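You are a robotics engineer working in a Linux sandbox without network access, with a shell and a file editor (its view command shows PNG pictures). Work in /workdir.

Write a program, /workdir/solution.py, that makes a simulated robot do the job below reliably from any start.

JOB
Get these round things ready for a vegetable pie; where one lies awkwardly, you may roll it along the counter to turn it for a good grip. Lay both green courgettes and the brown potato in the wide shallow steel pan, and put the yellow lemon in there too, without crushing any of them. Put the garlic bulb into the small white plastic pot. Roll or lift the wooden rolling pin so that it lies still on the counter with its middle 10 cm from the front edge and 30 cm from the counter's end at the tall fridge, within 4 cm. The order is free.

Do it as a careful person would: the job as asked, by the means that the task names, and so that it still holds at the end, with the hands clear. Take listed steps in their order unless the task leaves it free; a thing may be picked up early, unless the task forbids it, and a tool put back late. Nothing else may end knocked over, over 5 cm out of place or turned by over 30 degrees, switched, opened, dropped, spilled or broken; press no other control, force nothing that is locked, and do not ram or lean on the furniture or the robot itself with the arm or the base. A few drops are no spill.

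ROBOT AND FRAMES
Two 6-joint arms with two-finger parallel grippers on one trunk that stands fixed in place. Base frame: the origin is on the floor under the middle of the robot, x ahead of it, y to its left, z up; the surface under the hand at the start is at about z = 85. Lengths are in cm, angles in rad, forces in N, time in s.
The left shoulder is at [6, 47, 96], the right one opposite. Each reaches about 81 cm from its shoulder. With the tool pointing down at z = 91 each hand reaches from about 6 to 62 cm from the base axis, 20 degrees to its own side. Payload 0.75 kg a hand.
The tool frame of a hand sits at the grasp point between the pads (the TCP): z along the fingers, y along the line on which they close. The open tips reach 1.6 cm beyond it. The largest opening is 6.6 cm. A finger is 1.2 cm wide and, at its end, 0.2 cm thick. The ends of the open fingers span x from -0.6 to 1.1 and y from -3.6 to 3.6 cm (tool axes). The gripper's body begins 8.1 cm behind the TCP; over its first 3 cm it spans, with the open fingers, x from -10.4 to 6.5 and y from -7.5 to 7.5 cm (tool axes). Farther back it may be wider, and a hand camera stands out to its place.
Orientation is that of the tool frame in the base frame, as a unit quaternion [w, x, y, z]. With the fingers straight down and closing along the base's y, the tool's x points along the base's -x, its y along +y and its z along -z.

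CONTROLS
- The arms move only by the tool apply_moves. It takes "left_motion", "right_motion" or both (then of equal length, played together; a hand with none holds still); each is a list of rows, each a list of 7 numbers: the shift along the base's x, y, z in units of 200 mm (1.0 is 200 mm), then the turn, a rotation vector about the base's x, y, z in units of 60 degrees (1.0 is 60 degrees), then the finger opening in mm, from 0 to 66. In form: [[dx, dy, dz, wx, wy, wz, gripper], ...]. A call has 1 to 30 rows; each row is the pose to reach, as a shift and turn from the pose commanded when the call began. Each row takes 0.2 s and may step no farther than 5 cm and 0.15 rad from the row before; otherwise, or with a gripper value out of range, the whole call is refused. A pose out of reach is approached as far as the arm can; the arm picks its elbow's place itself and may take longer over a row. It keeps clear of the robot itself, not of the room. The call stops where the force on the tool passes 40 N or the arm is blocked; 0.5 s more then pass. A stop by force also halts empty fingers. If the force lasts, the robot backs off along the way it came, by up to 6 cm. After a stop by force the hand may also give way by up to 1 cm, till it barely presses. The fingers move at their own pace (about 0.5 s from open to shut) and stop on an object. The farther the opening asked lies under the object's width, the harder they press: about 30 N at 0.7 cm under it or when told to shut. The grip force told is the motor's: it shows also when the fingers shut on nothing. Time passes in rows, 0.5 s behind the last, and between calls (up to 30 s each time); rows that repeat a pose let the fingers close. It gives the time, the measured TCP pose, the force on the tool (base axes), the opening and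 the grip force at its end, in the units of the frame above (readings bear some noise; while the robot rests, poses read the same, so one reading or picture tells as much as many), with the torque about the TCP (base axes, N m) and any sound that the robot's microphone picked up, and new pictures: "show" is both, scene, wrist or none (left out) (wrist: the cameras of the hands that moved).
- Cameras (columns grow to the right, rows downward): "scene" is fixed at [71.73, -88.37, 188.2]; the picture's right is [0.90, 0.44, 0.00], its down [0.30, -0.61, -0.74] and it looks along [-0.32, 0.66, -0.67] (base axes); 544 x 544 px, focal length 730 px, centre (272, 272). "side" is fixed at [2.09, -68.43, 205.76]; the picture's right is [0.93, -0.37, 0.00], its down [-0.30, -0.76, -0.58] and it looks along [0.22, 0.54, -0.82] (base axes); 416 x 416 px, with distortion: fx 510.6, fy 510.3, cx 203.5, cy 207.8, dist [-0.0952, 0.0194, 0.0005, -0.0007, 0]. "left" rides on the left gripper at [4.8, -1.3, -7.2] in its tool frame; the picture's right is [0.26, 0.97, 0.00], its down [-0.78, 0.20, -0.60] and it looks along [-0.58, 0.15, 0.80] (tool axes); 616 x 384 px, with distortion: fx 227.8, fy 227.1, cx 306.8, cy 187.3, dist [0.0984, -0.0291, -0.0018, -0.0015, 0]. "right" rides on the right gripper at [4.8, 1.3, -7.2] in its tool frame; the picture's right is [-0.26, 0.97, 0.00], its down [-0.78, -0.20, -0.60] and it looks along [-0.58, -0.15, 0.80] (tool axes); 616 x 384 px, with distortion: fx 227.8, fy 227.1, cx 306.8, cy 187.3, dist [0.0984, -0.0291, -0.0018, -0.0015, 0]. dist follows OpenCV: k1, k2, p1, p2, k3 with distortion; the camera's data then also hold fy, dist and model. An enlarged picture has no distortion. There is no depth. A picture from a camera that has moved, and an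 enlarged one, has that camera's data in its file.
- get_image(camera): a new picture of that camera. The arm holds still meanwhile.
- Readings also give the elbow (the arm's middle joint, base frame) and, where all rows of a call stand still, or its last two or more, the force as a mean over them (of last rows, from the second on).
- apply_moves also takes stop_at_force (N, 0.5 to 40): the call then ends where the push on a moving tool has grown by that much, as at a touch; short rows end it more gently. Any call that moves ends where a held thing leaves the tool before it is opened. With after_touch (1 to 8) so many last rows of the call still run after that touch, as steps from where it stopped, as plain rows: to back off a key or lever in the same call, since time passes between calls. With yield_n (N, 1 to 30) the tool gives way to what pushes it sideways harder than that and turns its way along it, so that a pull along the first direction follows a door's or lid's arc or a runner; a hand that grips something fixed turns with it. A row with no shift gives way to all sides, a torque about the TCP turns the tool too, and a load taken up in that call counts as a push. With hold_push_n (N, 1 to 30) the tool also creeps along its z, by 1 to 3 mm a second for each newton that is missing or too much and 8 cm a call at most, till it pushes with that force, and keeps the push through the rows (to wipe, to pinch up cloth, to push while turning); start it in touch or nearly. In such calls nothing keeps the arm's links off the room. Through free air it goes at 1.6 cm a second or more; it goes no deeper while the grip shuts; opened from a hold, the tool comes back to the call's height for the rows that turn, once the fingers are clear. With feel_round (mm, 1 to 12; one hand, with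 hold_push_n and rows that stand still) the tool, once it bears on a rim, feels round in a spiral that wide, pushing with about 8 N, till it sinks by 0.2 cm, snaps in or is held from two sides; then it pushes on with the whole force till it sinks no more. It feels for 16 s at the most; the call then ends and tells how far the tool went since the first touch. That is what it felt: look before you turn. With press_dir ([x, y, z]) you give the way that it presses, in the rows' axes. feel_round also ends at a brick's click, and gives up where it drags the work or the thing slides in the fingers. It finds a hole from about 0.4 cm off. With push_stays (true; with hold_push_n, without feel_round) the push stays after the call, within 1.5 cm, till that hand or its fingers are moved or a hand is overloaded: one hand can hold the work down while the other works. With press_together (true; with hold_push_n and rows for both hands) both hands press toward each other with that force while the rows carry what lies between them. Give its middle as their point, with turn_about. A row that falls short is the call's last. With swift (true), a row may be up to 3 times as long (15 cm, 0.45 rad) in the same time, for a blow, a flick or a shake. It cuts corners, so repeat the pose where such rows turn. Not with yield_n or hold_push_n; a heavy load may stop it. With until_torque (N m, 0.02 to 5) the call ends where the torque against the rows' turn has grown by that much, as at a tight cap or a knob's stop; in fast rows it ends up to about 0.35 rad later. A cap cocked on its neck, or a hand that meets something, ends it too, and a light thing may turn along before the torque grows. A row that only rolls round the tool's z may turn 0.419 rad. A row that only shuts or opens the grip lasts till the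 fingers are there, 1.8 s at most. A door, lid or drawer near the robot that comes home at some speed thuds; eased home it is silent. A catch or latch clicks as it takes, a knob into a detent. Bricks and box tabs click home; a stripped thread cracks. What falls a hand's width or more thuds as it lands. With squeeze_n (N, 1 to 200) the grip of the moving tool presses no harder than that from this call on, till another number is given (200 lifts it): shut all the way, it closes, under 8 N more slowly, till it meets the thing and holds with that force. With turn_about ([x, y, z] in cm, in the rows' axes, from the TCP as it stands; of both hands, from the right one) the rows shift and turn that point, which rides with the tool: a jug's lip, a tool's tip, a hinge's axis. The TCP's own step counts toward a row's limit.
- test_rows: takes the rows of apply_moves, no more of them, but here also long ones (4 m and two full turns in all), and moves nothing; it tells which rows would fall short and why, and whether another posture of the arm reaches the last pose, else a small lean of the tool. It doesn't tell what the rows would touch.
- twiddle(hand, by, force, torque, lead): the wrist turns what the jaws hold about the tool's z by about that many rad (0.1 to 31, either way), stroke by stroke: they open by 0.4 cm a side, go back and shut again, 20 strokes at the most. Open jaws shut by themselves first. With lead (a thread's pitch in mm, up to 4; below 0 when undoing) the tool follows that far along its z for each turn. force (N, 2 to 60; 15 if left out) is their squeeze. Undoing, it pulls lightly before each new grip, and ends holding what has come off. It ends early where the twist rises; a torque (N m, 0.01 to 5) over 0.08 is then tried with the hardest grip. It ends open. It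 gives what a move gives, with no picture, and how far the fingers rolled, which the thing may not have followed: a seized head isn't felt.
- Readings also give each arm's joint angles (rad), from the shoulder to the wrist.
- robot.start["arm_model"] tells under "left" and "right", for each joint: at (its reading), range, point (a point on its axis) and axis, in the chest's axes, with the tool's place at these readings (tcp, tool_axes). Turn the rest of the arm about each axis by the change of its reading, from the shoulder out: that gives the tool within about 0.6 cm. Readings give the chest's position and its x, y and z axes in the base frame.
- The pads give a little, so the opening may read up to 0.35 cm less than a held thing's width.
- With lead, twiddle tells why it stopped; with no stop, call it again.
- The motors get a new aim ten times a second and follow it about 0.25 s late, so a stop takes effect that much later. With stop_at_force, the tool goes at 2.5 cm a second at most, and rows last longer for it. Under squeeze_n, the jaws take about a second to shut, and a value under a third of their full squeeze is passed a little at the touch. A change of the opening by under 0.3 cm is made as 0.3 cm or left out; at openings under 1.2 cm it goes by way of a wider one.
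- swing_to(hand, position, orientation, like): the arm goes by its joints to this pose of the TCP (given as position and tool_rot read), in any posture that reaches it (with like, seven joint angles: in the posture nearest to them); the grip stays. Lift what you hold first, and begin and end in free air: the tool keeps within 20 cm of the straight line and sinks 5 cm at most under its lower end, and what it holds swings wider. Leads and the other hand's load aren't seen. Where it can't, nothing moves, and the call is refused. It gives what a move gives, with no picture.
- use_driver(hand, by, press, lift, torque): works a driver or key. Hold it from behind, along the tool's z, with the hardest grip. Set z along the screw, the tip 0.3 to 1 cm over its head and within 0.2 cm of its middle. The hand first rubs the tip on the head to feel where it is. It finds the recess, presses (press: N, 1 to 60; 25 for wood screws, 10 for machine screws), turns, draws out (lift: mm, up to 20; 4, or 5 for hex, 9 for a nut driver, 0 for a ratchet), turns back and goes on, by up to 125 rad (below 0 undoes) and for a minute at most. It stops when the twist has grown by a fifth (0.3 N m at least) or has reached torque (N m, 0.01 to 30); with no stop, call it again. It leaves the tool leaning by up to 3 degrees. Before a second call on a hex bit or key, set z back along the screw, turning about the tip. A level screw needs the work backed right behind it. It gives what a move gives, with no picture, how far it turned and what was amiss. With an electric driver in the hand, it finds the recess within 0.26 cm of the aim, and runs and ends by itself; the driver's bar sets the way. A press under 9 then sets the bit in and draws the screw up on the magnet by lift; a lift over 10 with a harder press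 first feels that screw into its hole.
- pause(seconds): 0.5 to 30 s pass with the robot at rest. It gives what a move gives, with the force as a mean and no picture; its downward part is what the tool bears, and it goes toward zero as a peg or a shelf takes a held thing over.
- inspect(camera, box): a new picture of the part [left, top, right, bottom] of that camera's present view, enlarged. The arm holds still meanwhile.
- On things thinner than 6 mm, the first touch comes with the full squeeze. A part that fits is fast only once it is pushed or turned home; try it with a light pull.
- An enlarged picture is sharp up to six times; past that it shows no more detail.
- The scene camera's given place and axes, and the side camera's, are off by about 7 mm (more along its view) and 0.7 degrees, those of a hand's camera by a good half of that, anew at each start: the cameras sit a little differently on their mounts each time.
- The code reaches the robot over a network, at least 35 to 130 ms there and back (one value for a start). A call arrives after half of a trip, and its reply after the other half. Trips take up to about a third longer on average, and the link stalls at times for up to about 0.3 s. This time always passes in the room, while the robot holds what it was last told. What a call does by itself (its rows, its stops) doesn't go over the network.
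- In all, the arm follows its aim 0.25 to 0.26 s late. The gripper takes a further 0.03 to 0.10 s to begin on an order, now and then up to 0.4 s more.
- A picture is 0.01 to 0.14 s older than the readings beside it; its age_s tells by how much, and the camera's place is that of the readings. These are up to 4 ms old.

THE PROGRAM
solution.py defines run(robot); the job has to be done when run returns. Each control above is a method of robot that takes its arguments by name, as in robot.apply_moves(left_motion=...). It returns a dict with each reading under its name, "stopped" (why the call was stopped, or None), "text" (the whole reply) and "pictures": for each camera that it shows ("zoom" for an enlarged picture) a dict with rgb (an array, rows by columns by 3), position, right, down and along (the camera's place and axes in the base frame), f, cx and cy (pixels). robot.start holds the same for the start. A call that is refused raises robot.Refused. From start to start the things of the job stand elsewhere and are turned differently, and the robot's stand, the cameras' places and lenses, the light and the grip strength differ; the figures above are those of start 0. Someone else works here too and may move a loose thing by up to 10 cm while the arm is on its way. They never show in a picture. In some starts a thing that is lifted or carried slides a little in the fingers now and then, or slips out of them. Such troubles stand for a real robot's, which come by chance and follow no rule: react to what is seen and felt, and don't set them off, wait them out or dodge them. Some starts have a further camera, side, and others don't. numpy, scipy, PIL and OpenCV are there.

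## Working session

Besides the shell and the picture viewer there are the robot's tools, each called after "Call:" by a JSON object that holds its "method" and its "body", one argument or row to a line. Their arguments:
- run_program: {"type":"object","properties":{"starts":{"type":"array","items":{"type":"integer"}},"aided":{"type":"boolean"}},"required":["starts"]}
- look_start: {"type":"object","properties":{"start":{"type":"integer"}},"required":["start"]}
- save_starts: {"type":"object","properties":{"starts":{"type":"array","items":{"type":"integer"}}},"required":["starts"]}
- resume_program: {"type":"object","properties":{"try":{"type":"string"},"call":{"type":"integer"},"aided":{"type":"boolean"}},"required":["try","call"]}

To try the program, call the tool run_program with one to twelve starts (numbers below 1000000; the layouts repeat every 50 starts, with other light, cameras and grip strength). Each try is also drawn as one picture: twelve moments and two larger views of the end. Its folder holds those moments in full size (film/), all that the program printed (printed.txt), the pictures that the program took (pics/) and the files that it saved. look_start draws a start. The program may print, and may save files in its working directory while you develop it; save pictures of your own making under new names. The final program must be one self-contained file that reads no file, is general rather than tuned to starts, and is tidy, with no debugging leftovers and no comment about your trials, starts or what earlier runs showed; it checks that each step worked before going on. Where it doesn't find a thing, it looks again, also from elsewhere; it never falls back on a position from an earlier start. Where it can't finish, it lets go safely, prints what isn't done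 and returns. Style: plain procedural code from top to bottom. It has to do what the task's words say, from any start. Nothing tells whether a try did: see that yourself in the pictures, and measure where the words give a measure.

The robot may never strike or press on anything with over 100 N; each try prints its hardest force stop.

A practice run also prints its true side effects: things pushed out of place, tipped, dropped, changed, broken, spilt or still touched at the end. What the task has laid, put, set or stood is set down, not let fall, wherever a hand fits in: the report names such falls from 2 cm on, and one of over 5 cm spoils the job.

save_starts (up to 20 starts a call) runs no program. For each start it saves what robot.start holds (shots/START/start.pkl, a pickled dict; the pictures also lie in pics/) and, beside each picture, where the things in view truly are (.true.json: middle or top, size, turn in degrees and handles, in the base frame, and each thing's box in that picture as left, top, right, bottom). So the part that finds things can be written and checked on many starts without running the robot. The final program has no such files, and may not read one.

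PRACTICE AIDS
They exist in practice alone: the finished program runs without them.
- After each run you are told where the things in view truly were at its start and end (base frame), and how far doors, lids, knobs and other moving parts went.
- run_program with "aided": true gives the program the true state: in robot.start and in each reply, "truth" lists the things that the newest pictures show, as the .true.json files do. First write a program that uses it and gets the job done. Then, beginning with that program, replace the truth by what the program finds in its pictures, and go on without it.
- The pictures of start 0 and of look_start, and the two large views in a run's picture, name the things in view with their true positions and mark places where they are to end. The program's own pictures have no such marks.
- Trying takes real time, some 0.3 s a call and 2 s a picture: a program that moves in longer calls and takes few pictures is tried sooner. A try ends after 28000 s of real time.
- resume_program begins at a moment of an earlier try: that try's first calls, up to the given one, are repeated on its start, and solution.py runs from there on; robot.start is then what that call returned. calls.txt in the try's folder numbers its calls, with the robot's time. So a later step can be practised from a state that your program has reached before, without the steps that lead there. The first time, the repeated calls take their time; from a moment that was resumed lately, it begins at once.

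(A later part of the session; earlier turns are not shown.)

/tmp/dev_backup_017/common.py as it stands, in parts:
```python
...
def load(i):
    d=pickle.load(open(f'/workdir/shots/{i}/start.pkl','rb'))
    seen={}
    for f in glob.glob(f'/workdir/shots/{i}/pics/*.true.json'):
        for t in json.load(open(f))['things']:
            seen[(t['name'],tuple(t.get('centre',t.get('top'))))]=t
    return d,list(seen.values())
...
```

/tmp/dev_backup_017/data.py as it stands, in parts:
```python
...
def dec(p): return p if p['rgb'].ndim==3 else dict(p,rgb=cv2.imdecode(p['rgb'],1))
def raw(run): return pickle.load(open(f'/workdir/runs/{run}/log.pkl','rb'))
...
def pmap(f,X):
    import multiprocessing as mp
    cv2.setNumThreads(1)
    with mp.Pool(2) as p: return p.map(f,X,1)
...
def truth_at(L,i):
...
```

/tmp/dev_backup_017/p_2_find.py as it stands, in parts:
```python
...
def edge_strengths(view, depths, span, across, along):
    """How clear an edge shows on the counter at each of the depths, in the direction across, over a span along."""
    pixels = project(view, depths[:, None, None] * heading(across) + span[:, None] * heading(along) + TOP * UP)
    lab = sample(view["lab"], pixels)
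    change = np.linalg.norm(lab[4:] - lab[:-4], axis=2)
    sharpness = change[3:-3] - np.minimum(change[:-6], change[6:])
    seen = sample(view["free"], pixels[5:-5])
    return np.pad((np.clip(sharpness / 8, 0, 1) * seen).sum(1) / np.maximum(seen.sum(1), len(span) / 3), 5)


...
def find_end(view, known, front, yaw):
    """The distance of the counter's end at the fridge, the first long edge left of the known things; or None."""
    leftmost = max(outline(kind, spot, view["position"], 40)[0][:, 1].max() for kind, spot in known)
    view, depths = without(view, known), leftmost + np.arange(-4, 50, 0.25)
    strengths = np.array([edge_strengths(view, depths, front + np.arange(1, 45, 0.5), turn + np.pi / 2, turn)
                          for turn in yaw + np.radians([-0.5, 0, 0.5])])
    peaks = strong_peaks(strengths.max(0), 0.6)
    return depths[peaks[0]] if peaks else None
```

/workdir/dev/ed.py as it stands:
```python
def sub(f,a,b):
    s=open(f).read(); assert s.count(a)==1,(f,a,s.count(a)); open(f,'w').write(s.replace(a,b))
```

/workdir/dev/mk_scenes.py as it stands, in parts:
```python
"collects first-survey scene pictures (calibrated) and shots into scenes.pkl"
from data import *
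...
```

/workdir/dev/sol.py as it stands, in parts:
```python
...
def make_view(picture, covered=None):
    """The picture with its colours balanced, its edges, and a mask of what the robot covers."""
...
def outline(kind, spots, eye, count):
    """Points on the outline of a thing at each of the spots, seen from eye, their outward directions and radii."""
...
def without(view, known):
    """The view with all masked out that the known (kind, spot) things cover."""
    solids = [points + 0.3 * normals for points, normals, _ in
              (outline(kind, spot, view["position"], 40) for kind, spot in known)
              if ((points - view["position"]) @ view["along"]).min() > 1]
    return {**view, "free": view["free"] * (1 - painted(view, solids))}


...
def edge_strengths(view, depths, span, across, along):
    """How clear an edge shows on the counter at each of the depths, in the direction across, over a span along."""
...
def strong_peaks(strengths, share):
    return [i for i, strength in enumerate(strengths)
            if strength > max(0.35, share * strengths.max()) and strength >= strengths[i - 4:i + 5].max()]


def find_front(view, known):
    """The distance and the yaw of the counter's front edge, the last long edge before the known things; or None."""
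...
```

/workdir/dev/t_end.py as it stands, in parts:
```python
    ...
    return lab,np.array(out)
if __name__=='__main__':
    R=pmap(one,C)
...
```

```bash
cd /workdir/dev; cat p_6_act.py; cat tail_log.py tail_stress.py; cat build.sh data.py
```

```text
# ---------------------------------------------------------------- taking and setting down

def is_holding(job, hand, kind):
    return job.opening[hand] == 0 and job.reading[hand + "_opening"] > 2 * KINDS[kind]["radius"] - 1.5


def pitch_of(pose):
    return np.abs(PITCHES - pose[5]).argmin()


def pose_on(kind, spot, like, opening, offset=None):
    """The pose that holds a thing at the spot, with the tilt of a planned pose."""
    angles = like[3:] + [0 if kind == "garlic" else wrap(spot[3] - like[3], np.pi), 0, 0]
    return holding_poses(kind, spot[None], angles[None], opening, offset)[0][0]


def roomy_opening(pose, width, others):
    """The widest opening of the fingers round a thing at which they stay clear of the others."""
    for opening in np.linspace(WIDEST, min(width + 1, WIDEST), 4):
        if crowding(pose[:3] + pose_rotation(pose).apply(hand_points(opening))[None], 0, others)[0] < 0.5:
            break
    return opening


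def doubt(job, name):
    """Has the next survey look for a thing afresh, and prefer other spots to its present one."""
    job.not_at[name].append(job.things[name])
    job.lost.add(name)


def is_in_place(job, name, hand, expected):
    """Whether a hand's camera shows a thing about where it was expected.

    Glare can hide it from there, so a spot that was doubted once and then found again is left to the grip."""
    if look_closely(job, name, hand):
        near = apart(job.things[name], expected) < 3.5 + 2 * job.failures[name, hand]
        job.not_at[name] += [] if near else 2 * [expected]
        return near
    if any(apart(expected, spot) < 2.5 for spot in job.not_at[name]):
        return True
    doubt(job, name)
    return False


def take(job, name, hand, grasp):
    """Comes down on a thing, checking on the way where it is, and grips it. True if it is held."""
    kind, others, expected = KIND_OF[name], others_than(name, job.things), job.things[name]
    if not (travel(job, hand, backed_off(hand, grasp, 12.5), show="wrist") and is_in_place(job, name, hand, expected)):
        return False
    if kind != "garlic" and abs(wrap(job.things[name][3] - expected[3], np.pi)) > 0.2:
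        planned = picks(kind, expected, hand, others)[0][pitch_of(grasp)]
        costs, poses = picks(kind, np.r_[expected[:3], job.things[name][3]], hand, others)
        cost, grasp = costs[pitch_of(grasp)], poses[pitch_of(grasp)]
        if cost > planned + 2 + 2 * job.failures[name, hand] or not travel(job, hand, backed_off(hand, grasp, 12.5)):
            return False
    job.opening[hand] = roomy_opening(grasp, 2 * KINDS[kind]["radius"], others)
    grasp = pose_on(kind, job.things[name], grasp, job.opening[hand])
    if not creep(job, hand, backed_off(hand, grasp, 4.5), 2, "wrist"):
        return False
    if kind in LONG and has_moved(job, name, expected, 2.5 + 2 * job.failures[name, hand]):
        return False
    if not is_in_place(job, name, hand, job.things[name]):
        return False
    if come_down(job, hand, pose_on(kind, job.things[name], grasp, job.opening[hand]), backed_off) > 1:
        return False
    opening = job.opening[hand]
    set_fingers(job, hand, 0, squeeze_n=KINDS[kind]["squeeze"])
    if is_holding(job, hand, kind):
        return True
    set_fingers(job, hand, opening)
    doubt(job, name)
    return False


def carrying_height(job, name, hand, end, offset):
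    """The least of a few heights at which the hand and what it holds pass over all else on the way to end."""
    start = hand_pose(job, hand)
    for height in (TOP + 8, TOP + 11, CLEAR, CLEAR + 2):
        poses = swing(hand, lifted(hand, start, height - start[2]), lifted(hand, end, height - end[2]), 2)
        axes = pose_rotation(poses).as_matrix()
        middles, radii = beads(KIND_OF[name], np.c_[poses[:, :3] + axes @ offset, poses[:, 3]])
        fingers = poses[:, None, :3] + hand_points(6) @ axes.transpose(0, 2, 1)
        points, radii = np.hstack([middles, fingers]), np.r_[radii, np.zeros(fingers.shape[1])]
        if all((clearance(kind, spot, points) - radii).min() > 4 for kind, spot in others_than(name, job.things)):
            break
    return height


def carry(job, name, hand, end, offset, raised=lifted):
    """Lifts the held thing and brings it over a pose. False if it is lost or the arm is stopped."""
    kind, height = KIND_OF[name], carrying_height(job, name, hand, end, offset)
    if not (rise_to(job, hand, height + 1) and is_holding(job, hand, kind)):
        return False
    sag = height - 1.5 - hand_pose(job, hand)[2]
    if sag > 0.5 and not rise_to(job, hand, job.aim[hand][2] + sag):
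        return False
    return travel(job, hand, raised(hand, end, height - end[2]), 2.5) and is_holding(job, hand, kind)


def withdraw(job, hand):
    """Takes the opened fingers straight up from a thing."""
    pose = hand_pose(job, hand)
    for rise in (1.2, 2.8):
        creep(job, hand, lifted(hand, pose, rise))
    rise_to(job, hand, pose[2] + 8, "wrist")


def let_go(job, name, hand, spot):
    """Lets go of a thing at a spot, and looks where it has come to lie."""
    width = job.reading[hand + "_opening"]
    set_fingers(job, hand, roomy_opening(hand_pose(job, hand), width, others_than(name, job.things)))
    withdraw(job, hand)
    job.things[name] = spot.copy()
    if not look_closely(job, name, hand):
        job.lost.add(name)


def set_down(job, name, hand, release, spot, offset):
    """Brings the held thing to a spot and lets go there. True if that went as planned."""
    release = pose_on(KIND_OF[name], spot, release, job.reading[hand + "_opening"] + 1, offset)
    if not carry(job, name, hand, release, offset):
        return False
    if has_moved(job, "pan", job.things["pan"], 2.5):
        job.lost.add("pan")
        return False
    if come_down(job, hand, release, lifted) > 2:
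        job.blocked.append(spot)
        job.lost.add("pan")
        return False
    if not is_holding(job, hand, KIND_OF[name]):
        return False
    let_go(job, name, hand, spot)
    return True


def put_in_pot(job, hand, release, offset):
    """Lowers the held garlic into the pot as far as the fingers go, and lets go. True if that went as planned."""
    for _ in range(3):
        expected = job.things["pot"]
        if not carry(job, "garlic", hand, release, offset, backed_off):
            return False
        if not (look_closely(job, "pot", hand) or has_moved(job, "pot", expected, 2.5)):
            return False
        if apart(job.things["pot"], expected) < 2.5:
            break
        costs, poses = pot_placings(job.things["pot"])[hand]
        if costs.min() >= NEVER:
            return False
        release = poses[0, 0]
    width = job.reading[hand + "_opening"]
    release = pose_in_pot(job.things["pot"], release[3:], width)
    if come_down(job, hand, release, lifted) > 1.2:
        return False
    for rise in (0.6, 1.2, 1.8, 2.4):
        set_fingers(job, hand, width + 0.7)
        if job.reading[hand + "_opening"] > job.opening[hand] - 0.1:
            break
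        # The fingers press on the pot's wall and would take the pot along.
        set_fingers(job, hand, 0)
        creep(job, hand, lifted(hand, release, rise))
    else:
        return False
    withdraw(job, hand)
    job.things["garlic"] = np.r_[job.things["pot"][:2], TOP + KINDS["garlic"]["height"], 0]
    score, beside_pot = best_fit(job, "garlic", hand_view(job, hand))
    if score > 0.8:
        job.things["garlic"] = beside_pot
    return is_done("garlic", job.things, job.corner)


def set_aside(job, name, hand, grasp, offset):
    """Puts the held thing down on a free spot of the counter, or failing that right under the hand."""
    kind = KIND_OF[name]
    spots = np.vstack([job.things[name], counter_spots(kind, job.corner, job.things["pan"])])
    costs, poses = placings(kind, spots, others_than(name, job.things))[hand]
    costs = costs + repitching(kind)[pitch_of(grasp)] + 0.1 * np.linalg.norm(spots - spots[0], axis=1)[:, None]
    best, pitch = np.unravel_index(costs.argmin(), costs.shape)
    if not set_down(job, name, hand, poses[best, pitch], spots[best], offset) and is_holding(job, hand, kind):
        pose = hand_pose(job, hand)
        come_down(job, hand, np.r_[pose[:2], grasp[2], pose[3:]], lifted)
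        let_go(job, name, hand, np.r_[pose[:2], spots[0, 2], pose[3]])


def do_transfer(job, name, hand, grasp, release, spot, cost):
    """Takes a thing to a spot; where that fails with the thing in hand, it is set aside. True if it got there."""
    if cost >= NEVER:
        doubt(job, name)
        return False
    if not take(job, name, hand, grasp):
        return False
    job.not_at[name].clear()
    job.lost.discard(name)
    grasp = hand_pose(job, hand)
    offset = pose_rotation(grasp).inv().apply(job.things[name][:3] - grasp[:3]) * [1, 0, 1]
    if name == "garlic" and apart(spot, job.things["pot"]) < 1:
        placed = put_in_pot(job, hand, release, offset)
    else:
        placed = set_down(job, name, hand, release, spot, offset)
    if is_holding(job, hand, KIND_OF[name]):
        set_aside(job, name, hand, grasp, offset)
    if job.opening[hand] == 0:
        job.lost.add(name)
    return placed


# ---------------------------------------------------------------- the job

def workable(job):
    """The things that have been found, have a place to go to and have not been given up."""
    if "pan" not in job.things or job.corner is None:
        return []
    return [name for name in MOVABLE if name in job.things and (name != "garlic" or "pot" in job.things)
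            and job.tries[name] < 9]


def run(robot):
    job = SimpleNamespace(
        robot=robot, reading=robot.start, opening=dict.fromkeys(HANDS, WIDEST), aim={},
        mount={}, scene_error=None,
        things={}, fronts=[], ends=[], corner=None, blocked=[],
        lost=set(), not_at={name: [] for name in NAMES}, searches=Counter(), tries=Counter(), failures=Counter())
    job.aim = {hand: hand_pose(job, hand) for hand in HANDS}
    if not all([park(job, hand) for hand in HANDS[::-1]]):
        print("Nothing is done: an arm does not move.")
        return
    calibrate(job)
    survey(job)

    settled = False
    for _ in range(40):
        step = next_transfer(workable(job), job.things, job.corner, job.failures, job.blocked)
        if step is None and settled:
            break
        settled = step is None
        if settled:
            job.reading = robot.pause(seconds=3)
        else:
            job.tries[step["name"]] += 1
            job.failures[step["name"], step["hand"]] += not do_transfer(job, **step)
            if not park(job, step["hand"]):
                print("The", step["hand"], "arm is stuck.")
                break
        survey(job)

    missing = [name for name in NAMES if name not in job.things] + ["counter's corner"] * (job.corner is None)
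    undone = [name for name in MOVABLE if name in missing or "pan" in missing or job.corner is None
              or not is_done(name, job.things, job.corner)]
    if missing:
        print("Not found:", ", ".join(missing))
    print("Not in place: " + ", ".join(undone) if undone else "All is in place.")


import pickle, time
class Spy:
    def __init__(s,r): s.want=None; s.r=r; s.log=[]; s.tag=''; s.start=r.start; s.Refused=r.Refused; s.T={}; s.keep('start',r.start,{})
    def keep(s,n,r,k):
        r=dict(r); r['tag']=s.tag; r['call']=n; r['args']=k; r['want']=getattr(s,'want',None)
        r['pictures']={c:dict(v,rgb=cv2.imencode('.jpg',v['rgb'],[cv2.IMWRITE_JPEG_QUALITY,98,cv2.IMWRITE_JPEG_SAMPLING_FACTOR,cv2.IMWRITE_JPEG_SAMPLING_FACTOR_444])[1]) for c,v in r.get('pictures',{}).items()}; s.log.append(r)
    def __getattr__(s,n):
        def f(**k):
            try: r=getattr(s.r,n)(**k)
            except s.r.Refused as e: print('REFUSED',len(s.log),str(e)[:80]); raise
            s.keep(n,r,k)
            if r.get('stopped'): print('STOP',len(s.log)-1,r['stopped'][:30],end='; ')
            if 'out of reach' in r.get('text',''): print('SHORT',len(s.log)-1,end='; ')
            return r
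        return f
def _wanting(f):
    def g(job,hand,pose,*a,**k):
        job.robot.want=(hand,np.array(pose,float)); r=f(job,hand,pose,*a,**k); job.robot.want=None; return r
    return g
creep,travel=_wanting(creep),_wanting(travel)
def _noting(f,say=None):
    def g(job,*a,**k):
        L=job.robot.log; n=len(L); before={m:v.copy() for m,v in job.things.items()}; r=f(job,*a,**k)
        args=[x for x in a if not isinstance(x,dict) and not callable(x)]
        L[-1].setdefault('notes',[]).append(dict(f=f.__name__,n=n,args=args,kw=k,result=r,before=before,things={m:v.copy() for m,v in job.things.items()},corner=job.corner,not_at={m:list(v) for m,v in job.not_at.items()},failures=dict(job.failures)))
        L[0]['cal']=(job.scene_error,job.mount)
        if say: print(say(args,k,r,len(L)-1),end='')
        return r
    return g
best_fit,survey,take,put_in_pot,set_down,come_down,look_closely=map(_noting,(best_fit,survey,take,put_in_pot,set_down,come_down,look_closely))
locate_pan=_noting(locate_pan,lambda a,k,r,i:f"PAN@{i} ")
search=_noting(search,lambda a,k,r,i:f'SEARCH {a[0]}@{i} ')
set_aside=_noting(set_aside,lambda a,k,r,i:f'ASIDE@{i} ')
has_moved=_noting(has_moved,lambda a,k,r,i:f'MOVED {a[0]}@{i} '*bool(r))
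is_in_place=_noting(is_in_place,lambda a,k,r,i:f'OFF@{i} '*(not r))
do_transfer=_noting(do_transfer,lambda a,k,r,i:f"{k['name'][:3]}:{k['hand'][0]}"+(' ' if r else f' FAIL@{i} '))
_run=run
def run(robot):
    robot=Spy(robot)
    try: _run(robot)
    finally: pickle.dump(robot.log,open('log.pkl','wb'))

MODE='slip'
_nt=next_transfer; _shifted=set(); _rng=None
def next_transfer(names,things,corner,failures,blocked):
    step=_nt(names,things,corner,failures,blocked)
    if step is None or MODE!='move': return step
    name=victim=step['name']
    if _rng.random()<.3 and name!='rolling pin': victim='pot' if name=='garlic' else 'pan'
    if victim in _shifted or _rng.random()<.3 or victim!='pan' and pan_distance(things['pan'],things[victim])<0: return step
    kind=KIND_OF[victim]
    for _ in range(200):
        d=np.r_[_rng.uniform(3,10)*heading(np.array(_rng.uniform(0,7))),_rng.normal()*.15*(_rng.random()<.5)]; new=things[victim]+d
        riders=[n for n in things if victim=='pan' and n!='pan' and pan_distance(things['pan'],things[n])<0]
        if victim=='pan': ok=all(gap_between(KIND_OF[n],things[n],'pan',new)>0 for n in things if n!='pan' and n not in riders) and new[0]<66; d[3]=0
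        else: ok=all(gap_between(kind,new,k,s)>.5 for k,s in others_than(victim,things)) and corner[0]+4<new[0]<66 and new[1]<corner[1]-4
        if ok: break
    else: return step
    keep={n:s.copy() for n,s in things.items()}
    for n in [victim]+riders: things[n]=things[n]+d
    veg=[n for n in names if n in FOR_PAN]; shares=share_pan(veg,things,blocked) if name in FOR_PAN else {}
    new=best_transfer([name],things,corner,shares,[n for n in names if n!='rolling pin' and not is_done(n,things,corner)],failures)
    if new['cost']>20: things.update(keep); return step
    _shifted.add(victim); print(f'[{victim[:3]} {d[0]:.0f},{d[1]:.0f}]',end='')
    return new
_run2=run
def run(robot):
    global _rng
    _rng=np.random.default_rng(int(abs(robot.start['left_position'][0])*100)); _run2(robot)

_carry=carry; _dropped=set()
def carry(job,name,hand,*a,**k):
    R=job.robot
    if MODE=='slip' and name not in _dropped and _rng.random()<.4:
        _dropped.add(name); which=[int(_rng.integers(2))]
        def am(**kw):
            rows=np.array(kw[hand+'_motion'])
            if len(rows)>4:
                which[0]-=1
                if which[0]==-1:
                    n=int(_rng.integers(3,len(rows))); rows=np.vstack([rows[:n],rows[n-1],rows[n-1],rows[n-1],rows[n-1]]); rows[n-1:n+2,6]=66
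                    print(f'[drop {name[:3]}@{len(R.log)}]',end=''); r=Spy.__getattr__(R,'apply_moves')(**{hand+'_motion':rows.tolist()},show='none'); return dict(r,stopped='left the tool')
            return Spy.__getattr__(R,'apply_moves')(**kw)
        R.apply_moves=am
    try: return _carry(job,name,hand,*a,**k)
    finally: R.__dict__.pop('apply_moves',None)
#!/bin/bash
# usage: build.sh [tail]  -> solution.py (with optional dev tail) and dev/sol.py (importable)
cd /workdir; cat dev/p_*.py > dev/sol.py; cat dev/sol.py $1 > solution.py
import sys,time,os; sys.path.insert(0,'/workdir/dev')
from common import *
import sol as S
from types import SimpleNamespace as NS
np.set_printoptions(precision=2,suppress=True,linewidth=200)
N={'wide steel pan':'pan','deli pot':'pot','unpeeled potato':'potato'}
def spots(T):
    "kind -> list of true spots"
    o={}
    for t in T:
        k=N.get(t['name'],t['name'])
        if k in S.KINDS: o.setdefault(k,[]).append(np.r_[t['centre'][:2],t['centre'][2] if k not in('pan','pot') else 85+S.KINDS[k]['height'],np.radians(t['yaw'])])
    return o
def miss(kind,spot,O):
    "error (dx,dy,dyaw deg) to the nearest true spot"
    if spot is None or kind not in O: return np.full(3,99.)
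    t=min(O[kind],key=lambda t:np.hypot(*(spot[:2]-t[:2]))); return np.r_[spot[:2]-t[:2],0 if kind in('pot','garlic') else np.degrees(S.wrap(spot[3]-t[3],np.pi))]
def dec(p): return p if p['rgb'].ndim==3 else dict(p,rgb=cv2.imdecode(p['rgb'],1))
def raw(run): return pickle.load(open(f'/workdir/runs/{run}/log.pkl','rb'))
R10=[f'010_start{i}' for i in(53,54,55,57,60,61,63,66,67,68)]
R03=[f'003_start{i}' for i in range(1,11)]
def surveys(run,which=(0,)):
    "yields (label, adjusted pictures, true spots, corner)"
    L=raw(run)
    if run[:3]=='003':
        cal=pickle.load(open('/workdir/dev/cal.pkl','rb'))[int(run[9:])]; T=tagged(L,'scene')[0]['truth']
        if 0 in which: yield run[9:],[S.adjusted(dec(list(tagged(L,t)[0]['pictures'].values())[0]),*cal[0]) for t in('scene','zl','zm','zr')],spots(T),corner(T)
        return
    sv=[i for i,r in enumerate(L) if r.get('look')=='survey']; c=corner(L[0]['truth'])
    for w in which:
        i=sv[w]; yield f'{run[9:]}/{w}',[S.adjusted(dec(list(r['pictures'].values())[0]),*L[0]['cal'][0]) for r in L[i:i+4]],spots(L[i]['truth']),c
def crop(v,kind,spot,size=120,margin=1.9):
    u=S.project(v,spot[:3]); w=max(S.KINDS[kind]['half']*(margin if S.KINDS[kind]['half']<5 else 1.3),5)*v['f']/np.linalg.norm(spot[:3]-v['position']); k=size/2/w
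    im=cv2.warpAffine(v['rgb'][...,::-1],np.array([[k,0,size/2-k*(u[0]-.5)],[0,k,size/2-k*(u[1]-.5)]]),(size,size),flags=cv2.INTER_CUBIC)
    for q in S.project(v,S.outline(kind,spot,v['position'],30)[0]): cv2.circle(im,tuple(np.clip(np.round((q-u)*k+size/2),-999,999).astype(int)),1,(255,255,0),-1)
    return im
def pmap(f,X):
    import multiprocessing as mp
    cv2.setNumThreads(1)
    with mp.Pool(2) as p: return p.map(f,X,1)
def hview(L,i):
    r=L[i]; h=[h for h in S.HANDS if h in r['pictures']][0]; r=dict(r,pictures={h:dec(r['pictures'][h])})
    return h,S.hand_view(NS(reading=r,mount=L[0]['cal'][1]),h)
def truth_at(L,i):
    "true spots by kind, from the newest truth that has them"
    O={}
    for j in range(i,-1,-1):
        if L[j].get('truth') and (j==i or L[j].get('look')=='survey' or j==0):
            for k,v in spots(L[j]['truth']).items():
                if k not in O: O[k]=v
                elif k=='courgette' and len(O[k])<2 and len(v)==2: O[k]=O[k]+[max(v,key=lambda s:np.linalg.norm(s[:2]-O[k][0][:2]))]
            if j<i: break
    return O

def stats(nm,I):
    if not I: return
    hsv=np.array([cv2.cvtColor(cv2.cvtColor(np.float32([[i['lab']]]),cv2.COLOR_Lab2RGB),cv2.COLOR_RGB2HSV)[0,0] for i in I]); pc=lambda x:np.percentile(x,[0,20,50,80,100])
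    print('   ',nm,len(I),'H',pc((hsv[:,0]+90)%360-90).round(),'S',pc(hsv[:,1]),'V/g',pc(hsv[:,2]/[i['grey'] for i in I]),'sd',pc([i['sd'] for i in I]).round(1),'swell',pc([i['swell'] for i in I]))
def judge(kind,lab,R,O,truth,v0,t0):
    "R: (score,spot,info,view)"
    R=sorted(R,key=lambda r:-r[0]); far=lambda r,t:np.hypot(*(r[1]-t)[:2]) if kind not in S.LONG else np.hypot((r[1]-t)[:3]@S.heading(t[3])*.6,(r[1]-t)[:3]@S.heading(t[3]+np.pi/2))
    good=[r for r in R if far(r,truth)<2.5]; bad=[r for r in R if all(far(r,t)>3 for t in O[kind])]
    g=good[0] if good else None; b=bad[0] if bad else None
    e=miss(kind,g[1],O) if g else np.zeros(3)
    if kind in S.LONG: e[:2]=e[:2]@S.heading(truth[3])[:2],e[:2]@S.heading(truth[3]+np.pi/2)[:2]
    return (kind,lab,g[0] if g else 0,e,b[0] if b else 0,crop(g[2],kind,g[1]) if g else crop(v0,kind,truth),crop(b[2],kind,b[1]) if b else np.zeros((120,120,3),np.uint8),time.time()-t0)
def report(R,kinds,verbose=True,n=12):
    ims=[];labs=[]
    for kind in kinds:
        Q=[r for r in R if r[0]==kind]; E=np.array([r[3] for r in Q])
        print(kind,len(Q),'true',np.percentile([r[2] for r in Q],[0,10,50,100]),'false',np.percentile([r[4] for r in Q],[50,90,100]),'wrong',[r[1] for r in Q if r[4]>=r[2]][:8],'rms',np.sqrt((E**2).mean(0)),'max',np.abs(E).max(0),f'{np.mean([r[7] for r in Q]):.1f}s')
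        A=sorted(Q,key=lambda r:r[2])[:n*2//3]; B=sorted(Q,key=lambda r:-r[4])[:n-len(A)]
        ims+=[r[5] for r in A]+[r[6] for r in B]; labs+=[f'{r[1]} {r[2]:.2f}' for r in A]+[f'x{r[1]} {r[4]:.2f}' for r in B]
    mont(ims,'/workdir/dev/a.jpg',n,labs)
```

```bash
cd /workdir/dev; export OMP_NUM_THREADS=1; cat > t_end2.py <<'E'
from data import *
C=pickle.load(open('scenes.pkl','rb'))
def one(case):
    lab,p,O,c=case; v=S.make_view(dec(p)); out=[]
    for kinds in (('pan','rolling pin','courgette','lemon'),('pan','rolling pin'),('pan',)):
        known=[(k,s) for k in kinds for s in O[k]]
        line=S.find_front(v,[(k,s) for k in O for s in O[k]])
        if line is None: continue
        front,yaw=line
        leftmost = max(S.outline(kind, spot, v["position"], 40)[0][:, 1].max() for kind, spot in known)
        w, depths = S.without(v, known), np.arange(leftmost-4, 90, 0.25)
        st=np.array([S.edge_strengths(w, depths, front + np.arange(1, 45, 0.5), turn + np.pi / 2, turn) for turn in yaw + np.radians([-0.5, 0, 0.5])]).max(0)
        for i in S.strong_peaks(st,0.6):
            y=depths[i]
            dd=front+np.arange(-8,9)*.2
            b=S.edge_strengths(w,dd,y+np.arange(3,15,.5),yaw,yaw+np.pi/2).max()
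            a=S.edge_strengths(w,dd,y-np.arange(3,15,.5),yaw,yaw+np.pi/2).max()
            dd=y+np.arange(-7,8)*.25
            near=S.edge_strengths(w,dd,front+np.arange(1,12,.5),yaw+np.pi/2,yaw).max()
            out.append((lab,len(kinds),y-c[1],st[i],a,b,near))
    return out
if __name__=='__main__':
    R=sum(pmap(one,C),[])
    pickle.dump(R,open('/tmp/end2.pkl','wb'))
    A=np.array([r[1:] for r in R])
    for nm,m in (('before',A[:,1]<-5),('true',abs(A[:,1])<=4),('after',A[:,1]>5)):
        print(nm,m.sum()); print(np.percentile(A[m][:,2:],[0,2,10,50,90,98,100],axis=0).T)
E
time python3 t_end2.py | head -30
```

```text
before 125
[[0.37 0.38 0.46 0.54 0.65 0.68 0.76]
 [0.   0.06 0.73 1.   1.   1.   1.  ]
 [0.31 0.32 0.79 1.   1.   1.   1.  ]
 [0.02 0.03 0.07 0.36 0.69 0.86 0.87]]
true 660
[[0.47 0.64 0.77 1.   1.   1.   1.  ]
 [0.13 0.42 0.92 1.   1.   1.   1.  ]
 [0.   0.   0.08 0.39 0.58 0.7  0.85]
 [0.12 0.48 0.74 1.   1.   1.   1.  ]]
after 12
[[0.66 0.66 0.66 0.78 0.79 0.8  0.8 ]
 [0.3  0.3  0.3  0.38 0.68 0.68 0.68]
 [0.   0.   0.   0.   0.35 0.35 0.35]
 [0.6  0.61 0.61 0.89 0.94 0.94 0.94]]
real	0m9.893s
user	0m18.554s
sys	0m0.604s
```

View /workdir/start0/pics/000_scene.png

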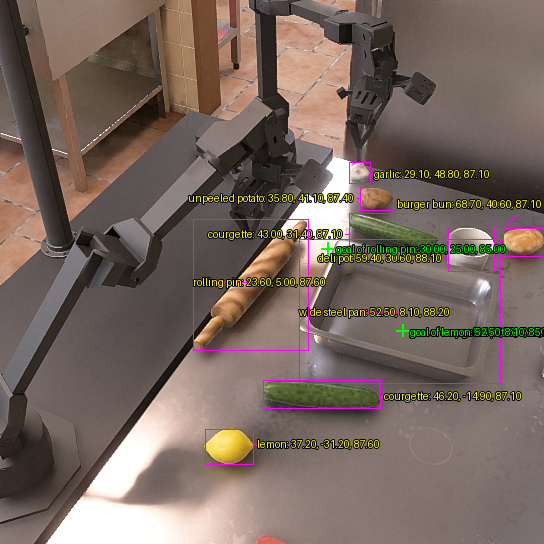

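```bash
cd /workdir/dev; export OMP_NUM_THREADS=1; python3 - <<'E' | head -40
import pickle,numpy as np,collections
R=pickle.load(open('/tmp/end2.pkl','rb'))
G=collections.defaultdict(list)
for r in R: G[r[0],r[1]].append(r[2:])
for nm,f in dict(a=lambda s,a,b,n:s+a-b,b=lambda s,a,b,n:s-b,c=lambda s,a,b,n:s+n-b,d=lambda s,a,b,n:s+(a-b)/2).items():
    T=[];F=[];wrong=0
    for k,v in G.items():
        v=np.array(v); sc=f(*v[:,1:].T); t=abs(v[:,0])<4.5
        if t.any(): T.append(sc[t].max())
        if (v[:,0]<-4.5).any(): F.append(sc[v[:,0]<-4.5].max())
        wrong+=not t[sc.argmax()]
    print(nm,wrong,len(G),np.percentile(T,[0,1,5,50]).round(2),np.percentile(F,[50,90,99,100]).round(2))
# first peak passing threshold
for nm,f,th in (('a',lambda s,a,b,n:s+a-b,.85),('a',lambda s,a,b,n:s+a-b,.95),('b',lambda s,a,b,n:s-b,.1),('b',lambda s,a,b,n:s-b,.2),('c',lambda s,a,b,n:s+n-b,.7),('c',lambda s,a,b,n:s+n-b,.9)):
    E=[];none=0
    for k,v in G.items():
        v=np.array(v); sc=f(*v[:,1:].T); i=np.flatnonzero(sc>max(th,0))
        if not len(i): none+=1; continue
        E.append((v[i[0],0],k[0][0]=='s'))
    E=np.array(E); print(nm,th,'none',none,'wrong',(abs(E[:,0])>4.5).sum(),'cal',E[(E[:,1]==0)&(abs(E[:,0])<4.5),0].std().round(2))
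n=0
for k,v in G.items():
    if k[1]==4 and k[0][0]!='s':
        v=np.array(v); v=v[abs(v[:,0])<6]
        if len(v)>1 and n<14: n+=1; print(k[0],v[:,:2].round(2).tolist())
E
```

```text
a 19 435 [0.37 0.48 1.   1.45] [0.6  0.89 1.63 1.64]
b 11 435 [-0.    0.    0.15  0.47] [-0.38 -0.06  0.65  0.66]
c 14 435 [0.27 0.33 0.82 1.4 ] [0.11 0.43 1.63 1.64]
d 17 435 [0.42 0.63 0.87 1.19] [0.6  0.72 1.31 1.32]
a 0.85 none 5 wrong 19 cal 0.71
a 0.95 none 10 wrong 14 cal 0.71
b 0.1 none 11 wrong 13 cal 0.7
b 0.2 none 37 wrong 11 cal 0.64
c 0.7 none 14 wrong 11 cal 0.7
c 0.9 none 31 wrong 11 cal 0.7
010/63 [[-0.88, 1.0], [-0.63, 1.0], [-0.38, 1.0], [-0.13, 1.0]]
012/56 [[-1.0, 1.0], [-0.75, 1.0], [-0.5, 1.0], [-0.25, 1.0], [-0.0, 1.0]]
012/58 [[0.05, 1.0], [0.55, 1.0]]
013/114 [[0.14, 1.0], [0.39, 1.0], [0.64, 1.0], [0.89, 1.0]]
013/115 [[-0.45, 1.0], [-0.2, 1.0], [0.05, 1.0], [0.3, 1.0]]
017/115 [[-0.2, 1.0], [0.05, 1.0], [0.3, 1.0]]
017/209 [[-0.25, 1.0], [-0.0, 1.0], [0.25, 1.0], [0.5, 1.0], [0.75, 1.0]]
019/301 [[1.38, 1.0], [1.63, 1.0]]
019/304 [[-0.38, 1.0], [-0.13, 1.0], [0.12, 1.0], [0.37, 1.0], [0.62, 1.0], [0.87, 1.0], [1.12, 1.0]]
019/306 [[-0.96, 1.0], [-0.71, 1.0], [-0.46, 1.0], [-0.21, 1.0], [0.04, 1.0]]
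019/309 [[-0.65, 0.64], [0.6, 0.65]]
020/313 [[-0.42, 1.0], [-0.17, 1.0], [0.08, 1.0], [0.33, 1.0], [0.58, 1.0]]
020/315 [[-0.63, 1.0], [-0.38, 1.0], [-0.13, 1.0], [0.12, 1.0]]
021/350 [[0.19, 1.0], [0.44, 1.0], [0.69, 1.0]]
```

```bash
cd /workdir/dev; export OMP_NUM_THREADS=1; python3 - <<'E' | cut -c1-260 | head -40
import pickle,numpy as np,collections
R=pickle.load(open('/tmp/end2.pkl','rb'))
G=collections.defaultdict(list)
for r in R: G[r[0],r[1]].append(r[2:])
for k,v in G.items():
    v=np.array(v); sc=v[:,1]-v[:,3]; t=abs(v[:,0])<4.5
    if not t[sc.argmax()] or (k[1]==4 and not t[0]): print(k,v[:5].round(2).tolist())
E
```

```text
('021/352', 4) [[-38.93, 0.47, 1.0, 1.0, 0.87], [-35.18, 0.46, 1.0, 1.0, 0.02], [-0.43, 0.77, 1.0, 0.58, 1.0]]
('s10', 4) [[-14.64, 0.6, 1.0, 0.85, 0.26], [5.86, 0.66, 0.68, 0.35, 0.61]]
('s10', 2) [[-14.43, 0.55, 1.0, 0.82, 0.25], [5.82, 0.66, 0.68, 0.35, 0.6]]
('s10', 1) [[-14.42, 0.55, 1.0, 0.82, 0.26], [5.83, 0.66, 0.68, 0.35, 0.61]]
('s11', 4) [[-4.53, 0.99, 0.99, 0.34, 0.97]]
('s11', 2) [[-4.99, 0.99, 0.95, 0.34, 0.97]]
('s11', 1) [[-4.86, 0.99, 0.97, 0.33, 0.97]]
('s17', 4) [[-18.3, 0.64, 1.0, 1.0, 0.05], [-1.3, 0.83, 1.0, 0.56, 1.0]]
('s152', 2) [[-40.93, 0.46, 1.0, 0.57, 0.5], [-33.18, 0.62, 0.82, 0.31, 0.66], [1.07, 0.75, 0.23, 0.46, 0.29]]
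('s152', 1) [[-40.93, 0.46, 1.0, 0.57, 0.5], [-33.18, 0.62, 0.82, 0.31, 0.66], [1.07, 0.75, 0.23, 0.46, 0.29]]
('s205', 4) [[-28.75, 0.52, 0.0, 1.0, 0.51], [-2.5, 0.85, 1.0, 0.42, 1.0]]
('s219', 4) [[-38.17, 0.57, 1.0, 0.7, 0.58], [2.83, 0.77, 0.43, 0.62, 0.12]]
('s251', 4) [[-31.88, 0.6, 0.98, 0.98, 0.42], [2.37, 0.99, 1.0, 0.43, 0.95]]
('s256', 4) [[4.57, 1.0, 1.0, 0.34, 1.0]]
('s256', 2) [[4.7, 1.0, 1.0, 0.34, 0.99]]
('s256', 1) [[4.7, 1.0, 1.0, 0.34, 0.99]]
('s265', 4) [[-23.87, 0.37, 1.0, 0.33, 0.19], [3.88, 0.47, 0.26, 0.37, 0.2]]
```

```bash
cd /workdir/dev; export OMP_NUM_THREADS=1; python3 - <<'E'
from ed import sub
sub('p_2_find.py','''    return np.pad((np.clip(sharpness / 8, 0, 1) * seen).sum(1) / np.maximum(seen.sum(1), len(span) / 3), 5)
''','''    clarity = np.interp(sharpness, [0, 8, 60], [0, 1, 1.1])
    return np.pad((clarity * seen).sum(1) / np.maximum(seen.sum(1), len(span) / 3), 5)
''')
sub('p_2_find.py','''    """The distance of the counter's end at the fridge, the first long edge left of the known things; or None."""
''','''    """The distance of the counter's end, a long edge left of the known things where the front edge stops; or None."""
''')
sub('p_2_find.py','''                          for turn in yaw + np.radians([-0.5, 0, 0.5])])
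    peaks = strong_peaks(strengths.max(0), 0.6)
    return depths[peaks[0]] if peaks else None
''','''                          for turn in yaw + np.radians([-0.5, 0, 0.5])]).max(0)
    scores = {depths[peak]: strengths[peak] - 0.7 * edge_strengths(
        view, front + np.arange(-1.6, 1.7, 0.2), depths[peak] + np.arange(3, 15, 0.5), yaw, yaw + np.pi / 2).max()
        for peak in strong_peaks(strengths, 0.6)}
    return max((depth for depth in scores if scores[depth] > 0.15), key=scores.get, default=None)
''')
E
./build.sh; python3 t_end.py | cut -c1-900
```

```text
017/218 [ 0.4 -0.9  0.4 -1.8] | 019/312 [0.8 2.4 0.8 3. ] | s10 [-2.8  5.9 -2.8  5.7] | s11 [-0.  -4.5 -0.  -5. ] | s256 [-1.2  4.6 -1.2  4.7] | 
 65 [-0.05  0.05 -0.04  0.02] [0.29 0.67 0.28 0.76]
```

```bash
cd /workdir; export OMP_NUM_THREADS=1; cat dev/t_log.py | head -30; cat runs/021_start352/printed.txt | cut -c1-900 | head; python3 dev/t_log.py 021_start352 205-240 | cut -c1-220 | head -50
```

```text
import sys; sys.path.insert(0,'/workdir/dev')
from common import *
import sol as S
from types import SimpleNamespace as NS
np.set_printoptions(precision=1,suppress=True,linewidth=200)
L=pickle.load(open(f'runs/{sys.argv[1]}/log.pkl','rb'))
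for a in sys.argv[2:]:
  lo,hi=map(int,a.split('-'))
  for i in range(lo,min(hi+1,len(L))):
    r=L[i]
    if r['call']!='apply_moves': print(i,r['call'],r['tag']); continue
    h='left' if 'left_motion' in r['args'] else 'right'; p=S.hand_pose(NS(reading=r),h); rows=np.array(r['args'][h+'_motion'])
    far=S.stretch(h,p[:3],S.pose_rotation(p).apply([0,0,1]))[0]
    e=(p-r['want'][1]) if r['want'] is not None else None
    print(i,r['tag'][:6],h[0],len(rows),'d',rows[-1,:3]*20,'at',p[:3],np.degrees(p[3:]).round(),f'far {far:.1f}','err',*( (e[:3],np.degrees(S.wrap(e[3:]))) if e is not None else ''),'F',np.round(r[h+'_contact_force']),'op',r[h+'_opening'],r[h+'_finger_force'],'STOP' if r['stopped'] else 'SHORT' if 'out of reach' in r['text'] else '',r.get('sound','') or '')
PAN@30 SEARCH pot@40 SEARCH garlic@50 [drop lem@59]lem:r FAIL@59 SEARCH rolling pin@71 SEARCH pot@81 SEARCH garlic@91 fir:r SEARCH rolling pin@125 SEARCH pot@135 SEARCH garlic@145 pot:r SEARCH rolling pin@178 [drop sec@186]sec:l FAIL@187 sec:l lem:l FAIL@217 lem:l FAIL@226 lem:l FAIL@235 lem:l FAIL@245 lem:l FAIL@254 lem:r FAIL@259 lem:l FAIL@268 lem:l FAIL@276 gar:l FAIL@280 Not found: rolling pin, garlic
Not in place: lemon, garlic, rolling pin
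205  l 3 d [0. 0. 0.] at [51.5 -3.4 88.2] [-38.   0. -38.] far 56.6 err F [ 5. -6.  2.] op 5.88 0.0  
206  l 2 d [-0.1  0.1  1.2] at [51.3 -3.3 88. ] [-38.   0. -37.] far 56.5 err [-0.2  0.  -1.4] [-0.3 -0.   0.7] F [-1.  3. -2.] op 5.88 0.2  
207  l 4 d [0.1 0.1 3. ] at [51.3 -3.3 89.3] [-38.   1. -36.] far 57.1 err [-0.1 -0.1 -1.8] [-0.1  0.4  2. ] F [-2.  2. -8.] op 5.88 0.0  
208  l 4 d [-0.4  0.5  3.5] at [51.  -2.9 92.5] [-38.   1. -35.] far 57.3 err F [-0.  0. -9.] op 5.88 0.1  
209  l 2 d [-0.2  0.3  1.8] at [50.8 -2.7 94.2] [-38.   1. -35.] far 57.5 err F [ 0.  1. -9.] op 5.88 0.0  
210  l 22 d [-41.7  23.3  14. ] at [  9.6  20.1 112. ] [-84.  -0.  -5.] far 44.1 err [ 2.6 -5.9  0. ] [ 6.1 -0.2 -4.8] F [  2. -12.   6.] op 6.6 0.0  
211  l 3 d [-2.4  6.   0. ] at [  7.   25.9 112. ] [-91.  -0.   0.] far 41.8 err [ 0.  -0.1  0. ] [-0.6 -0.2  0.1] F [  2. -11.   7.] op 6.6 0.0  
212 get_image 
213  l 14 d [ 25.7 -33.  -12. ] at [32.2 -6.2 99.4] [-103.   19.  -30.] far 51.9 err [-0.4  0.9 -0.7] [-0.5 -0.7  0.4] F [-10.  16.  -3.] op 6.6 0.1  
214  l 2 d [-1.7 -0.8  0. ] at [30.9 -7.2 99.5] [-89.  20. -30.] far 52.0 err [-0.1  0.7 -0.6] [-0.4 -0.5 -0.2] F [-2.  5.  1.] op 6.6 0.1  
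215  l 8 d [ 3.4 -6.5 -6.9] at [ 34.  -13.7  92.5] [-89.  20. -30.] far 56.8 err [-0.3 -0.  -0.1] [-0.2  0.1  0.4] F [-12.  24.  -2.] op 6.6 0.0  
216  l 2 d [ 0.8 -0.6 -1.6] at [ 34.6 -14.4  92. ] [-88.  21. -31.] far 57.3 err [-0.2 -0.2  1.2] [-0.1  0.5 -0.8] F [-11.  22.   5.] op 6.6 0.5  
217  l 2 d [ 0.2  0.2 -1.2] at [ 34.9 -14.7  92. ] [-88.  21. -32.] far 57.4 err [ 0.1 -0.4  1.1] [ 0.4  1.1 -1.6] F [-1. -4. 15.] op 6.6 0.4  
218  l 8 d [-0.5  1.2  7.6] at [ 34.5 -13.   94.3] [-89.  19. -27.] far 58.0 err F [-1.  1. -9.] op 6.6 0.0  
219  l 22 d [-27.4  38.4  14. ] at [  7.6  24.8 112. ] [-90.   1.  -1.] far 42.1 err [ 0.6 -1.2 -0. ] [-0.1  0.6 -1. ] F [  3. -10.   7.] op 6.6 0.0  
220  l 1 d [-0.4  1.2 -0. ] at [  7.1  26.1 111.9] [-90.   0.  -0.] far 41.5 err [ 0.1  0.1 -0.1] [ 0.   0.3 -0.3] F [  2. -10.   6.] op 6.6 0.0  
221 get_image 
222  l 14 d [ 23.9 -33.9 -11.8] at [30.5 -7.  99.5] [-89.  19. -29.] far 52.1 err [-0.5  0.8 -0.6] [-0.8 -0.5  1.1] F [-8. 16. -2.] op 6.6 0.1  
223  l 8 d [ 3.6 -6.4 -6.9] at [ 34.  -13.6  92.5] [-87.  20. -30.] far 56.7 err [-0.1 -0.2 -0.1] [-0.2  0.1 -0.2] F [-11.  23.  -1.] op 6.6 0.0  
224  l 2 d [ 0.9 -0.6 -1.6] at [ 34.7 -14.4  92. ] [-88.  21. -31.] far 57.3 err [-0.1 -0.2  1.2] [ 0.4  0.8 -1. ] F [-10.  20.   4.] op 6.6 0.3  
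225  l 2 d [ 0.1  0.2 -1.2] at [ 34.8 -14.5  92. ] [-88.  21. -31.] far 57.3 err [ 0.  -0.3  1.2] [ 0.2  0.6 -1.4] F [-9. 15. 11.] op 6.6 0.3  
226  l 2 d [-0.   0.3 -1.2] at [ 34.9 -14.6  92. ] [-88.  21. -31.] far 57.4 err [ 0.1 -0.3  1.1] [-0.1  0.5 -1.3] F [-11.  22.  13.] op 6.6 0.4  
227  l 8 d [-0.6  1.4  8.8] at [ 34.3 -12.5  94.4] [-89.  18. -26.] far 58.0 err F [-1.  0. -7.] op 6.6 0.1  
228  l 22 d [-27.5  37.8  14. ] at [  7.3  24.8 112. ] [-90.   0.  -1.] far 42.2 err [ 0.3 -1.2  0. ] [ 0.   0.4 -0.6] F [  2. -10.   6.] op 6.6 0.1  
229  l 1 d [-0.4  1.2 -0. ] at [  6.9  26.  112. ] [-90.   0.  -0.] far 41.7 err [-0.1 -0.   0. ] [ 0.2  0.2 -0.1] F [  2. -10.   7.] op 6.6 0.0  
230 get_image 
231  l 14 d [ 24.2 -33.8 -11.9] at [30.7 -7.1 99.6] [-89.  19. -29.] far 52.3 err [-0.4  0.7 -0.5] [-1.1 -1.   1. ] F [-9. 16. -3.] op 6.6 0.1  
232  l 8 d [ 3.4 -6.4 -7. ] at [ 34.3 -13.4  92.3] [-86.  21. -30.] far 56.6 err [ 0.2  0.1 -0.2] [ 0.1  0.6 -0. ] F [-10.  25.  -2.] op 6.6 0.0  
233  l 2 d [ 0.5 -0.8 -1.4] at [ 34.6 -14.4  92. ] [-88.  21. -31.] far 57.3 err [-0.2 -0.2  1.2] [ 0.   0.6 -0.8] F [-10.  22.   5.] op 6.6 0.5  
234  l 2 d [ 0.2  0.2 -1.2] at [ 34.8 -14.6  92. ] [-88.  21. -31.] far 57.3 err [-0.1 -0.4  1.2] [ 0.   0.8 -1.4] F [-8. 11. 11.] op 6.6 0.1  
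235  l 2 d [ 0.1  0.4 -1.2] at [ 34.8 -14.7  92. ] [-88.  21. -32.] far 57.4 err [ 0.  -0.5  1.1] [-0.1  0.7 -1.5] F [-3. -4. 17.] op 6.6 0.2  
236  l 8 d [-0.6  1.4  8.8] at [ 34.3 -12.6  94.4] [-89.  18. -26.] far 58.0 err F [-1.  0. -8.] op 6.6 0.0  
237  l 22 d [-27.3  37.9  14. ] at [  7.5  24.8 112. ] [-90.   0.  -1.] far 42.2 err [ 0.5 -1.2 -0. ] [-0.3  0.2 -0.6] F [  2. -10.   6.] op 6.6 0.1  
238  l 1 d [-0.4  1.2 -0. ] at [  6.9  26.1 112. ] [-90.  -0.   0.] far 41.7 err [-0.1  0.1 -0. ] [-0.2 -0.3  0.2] F [ 2. -9.  6.] op 6.6 0.1  
239 get_image 
240  l 14 d [ 24.  -33.9 -11.9] at [30.5 -7.1 99.6] [-89.  19. -29.] far 52.2 err [-0.5  0.7 -0.5] [-0.6 -0.6  0.9] F [-8. 16. -4.] op 6.6 0.0  
```

```bash
cd /workdir; export OMP_NUM_THREADS=1; python3 - <<'E' | cut -c1-250
import sys; sys.path.insert(0,'dev')
from data import *
L=raw('021_start352')
for i in (212,221,269):
    for j in range(i,i+3):
        ns=[n for n in L[j].get('notes',[]) if n['f']=='survey']
        if ns: print(j,{k:v.round(1).tolist() for k,v in ns[0]['things'].items() if k in('pan','lemon')}); break
    O=truth_at(L,i); print('  truth',O['pan'],O['lemon'])
ims=[dec(L[212]['pictures']['scene'])['rgb'][...,::-1], dec(L[215]['pictures']['left'])['rgb'][...,::-1]]
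H=544; ims[1]=cv2.copyMakeBorder(ims[1],0,H-384,0,0,0)
cv2.imwrite('dev/a.jpg',np.hstack(ims))
E
```

```text
212 {'pan': [54.8, -7.9, 91.5, 3.0], 'lemon': [35.4, -14.7, 87.6, 1.4]}
  truth [array([55.  , -8.3 , 91.5 , -0.17])] [array([ 35.7 , -15.2 ,  87.6 ,   1.38])]
221 {'pan': [54.8, -7.9, 91.5, 3.0], 'lemon': [35.4, -14.6, 87.6, 1.6]}
  truth [array([55.  , -8.3 , 91.5 , -0.17])] [array([ 35.7 , -15.2 ,  87.6 ,   1.38])]
271 {'pan': [54.6, -8.0, 91.5, 3.0], 'lemon': [35.4, -14.6, 87.6, 1.6]}
  truth [array([55.2 , -8.4 , 91.5 , -0.16])] [array([ 35.7 , -15.2 ,  87.6 ,   1.38])]
```

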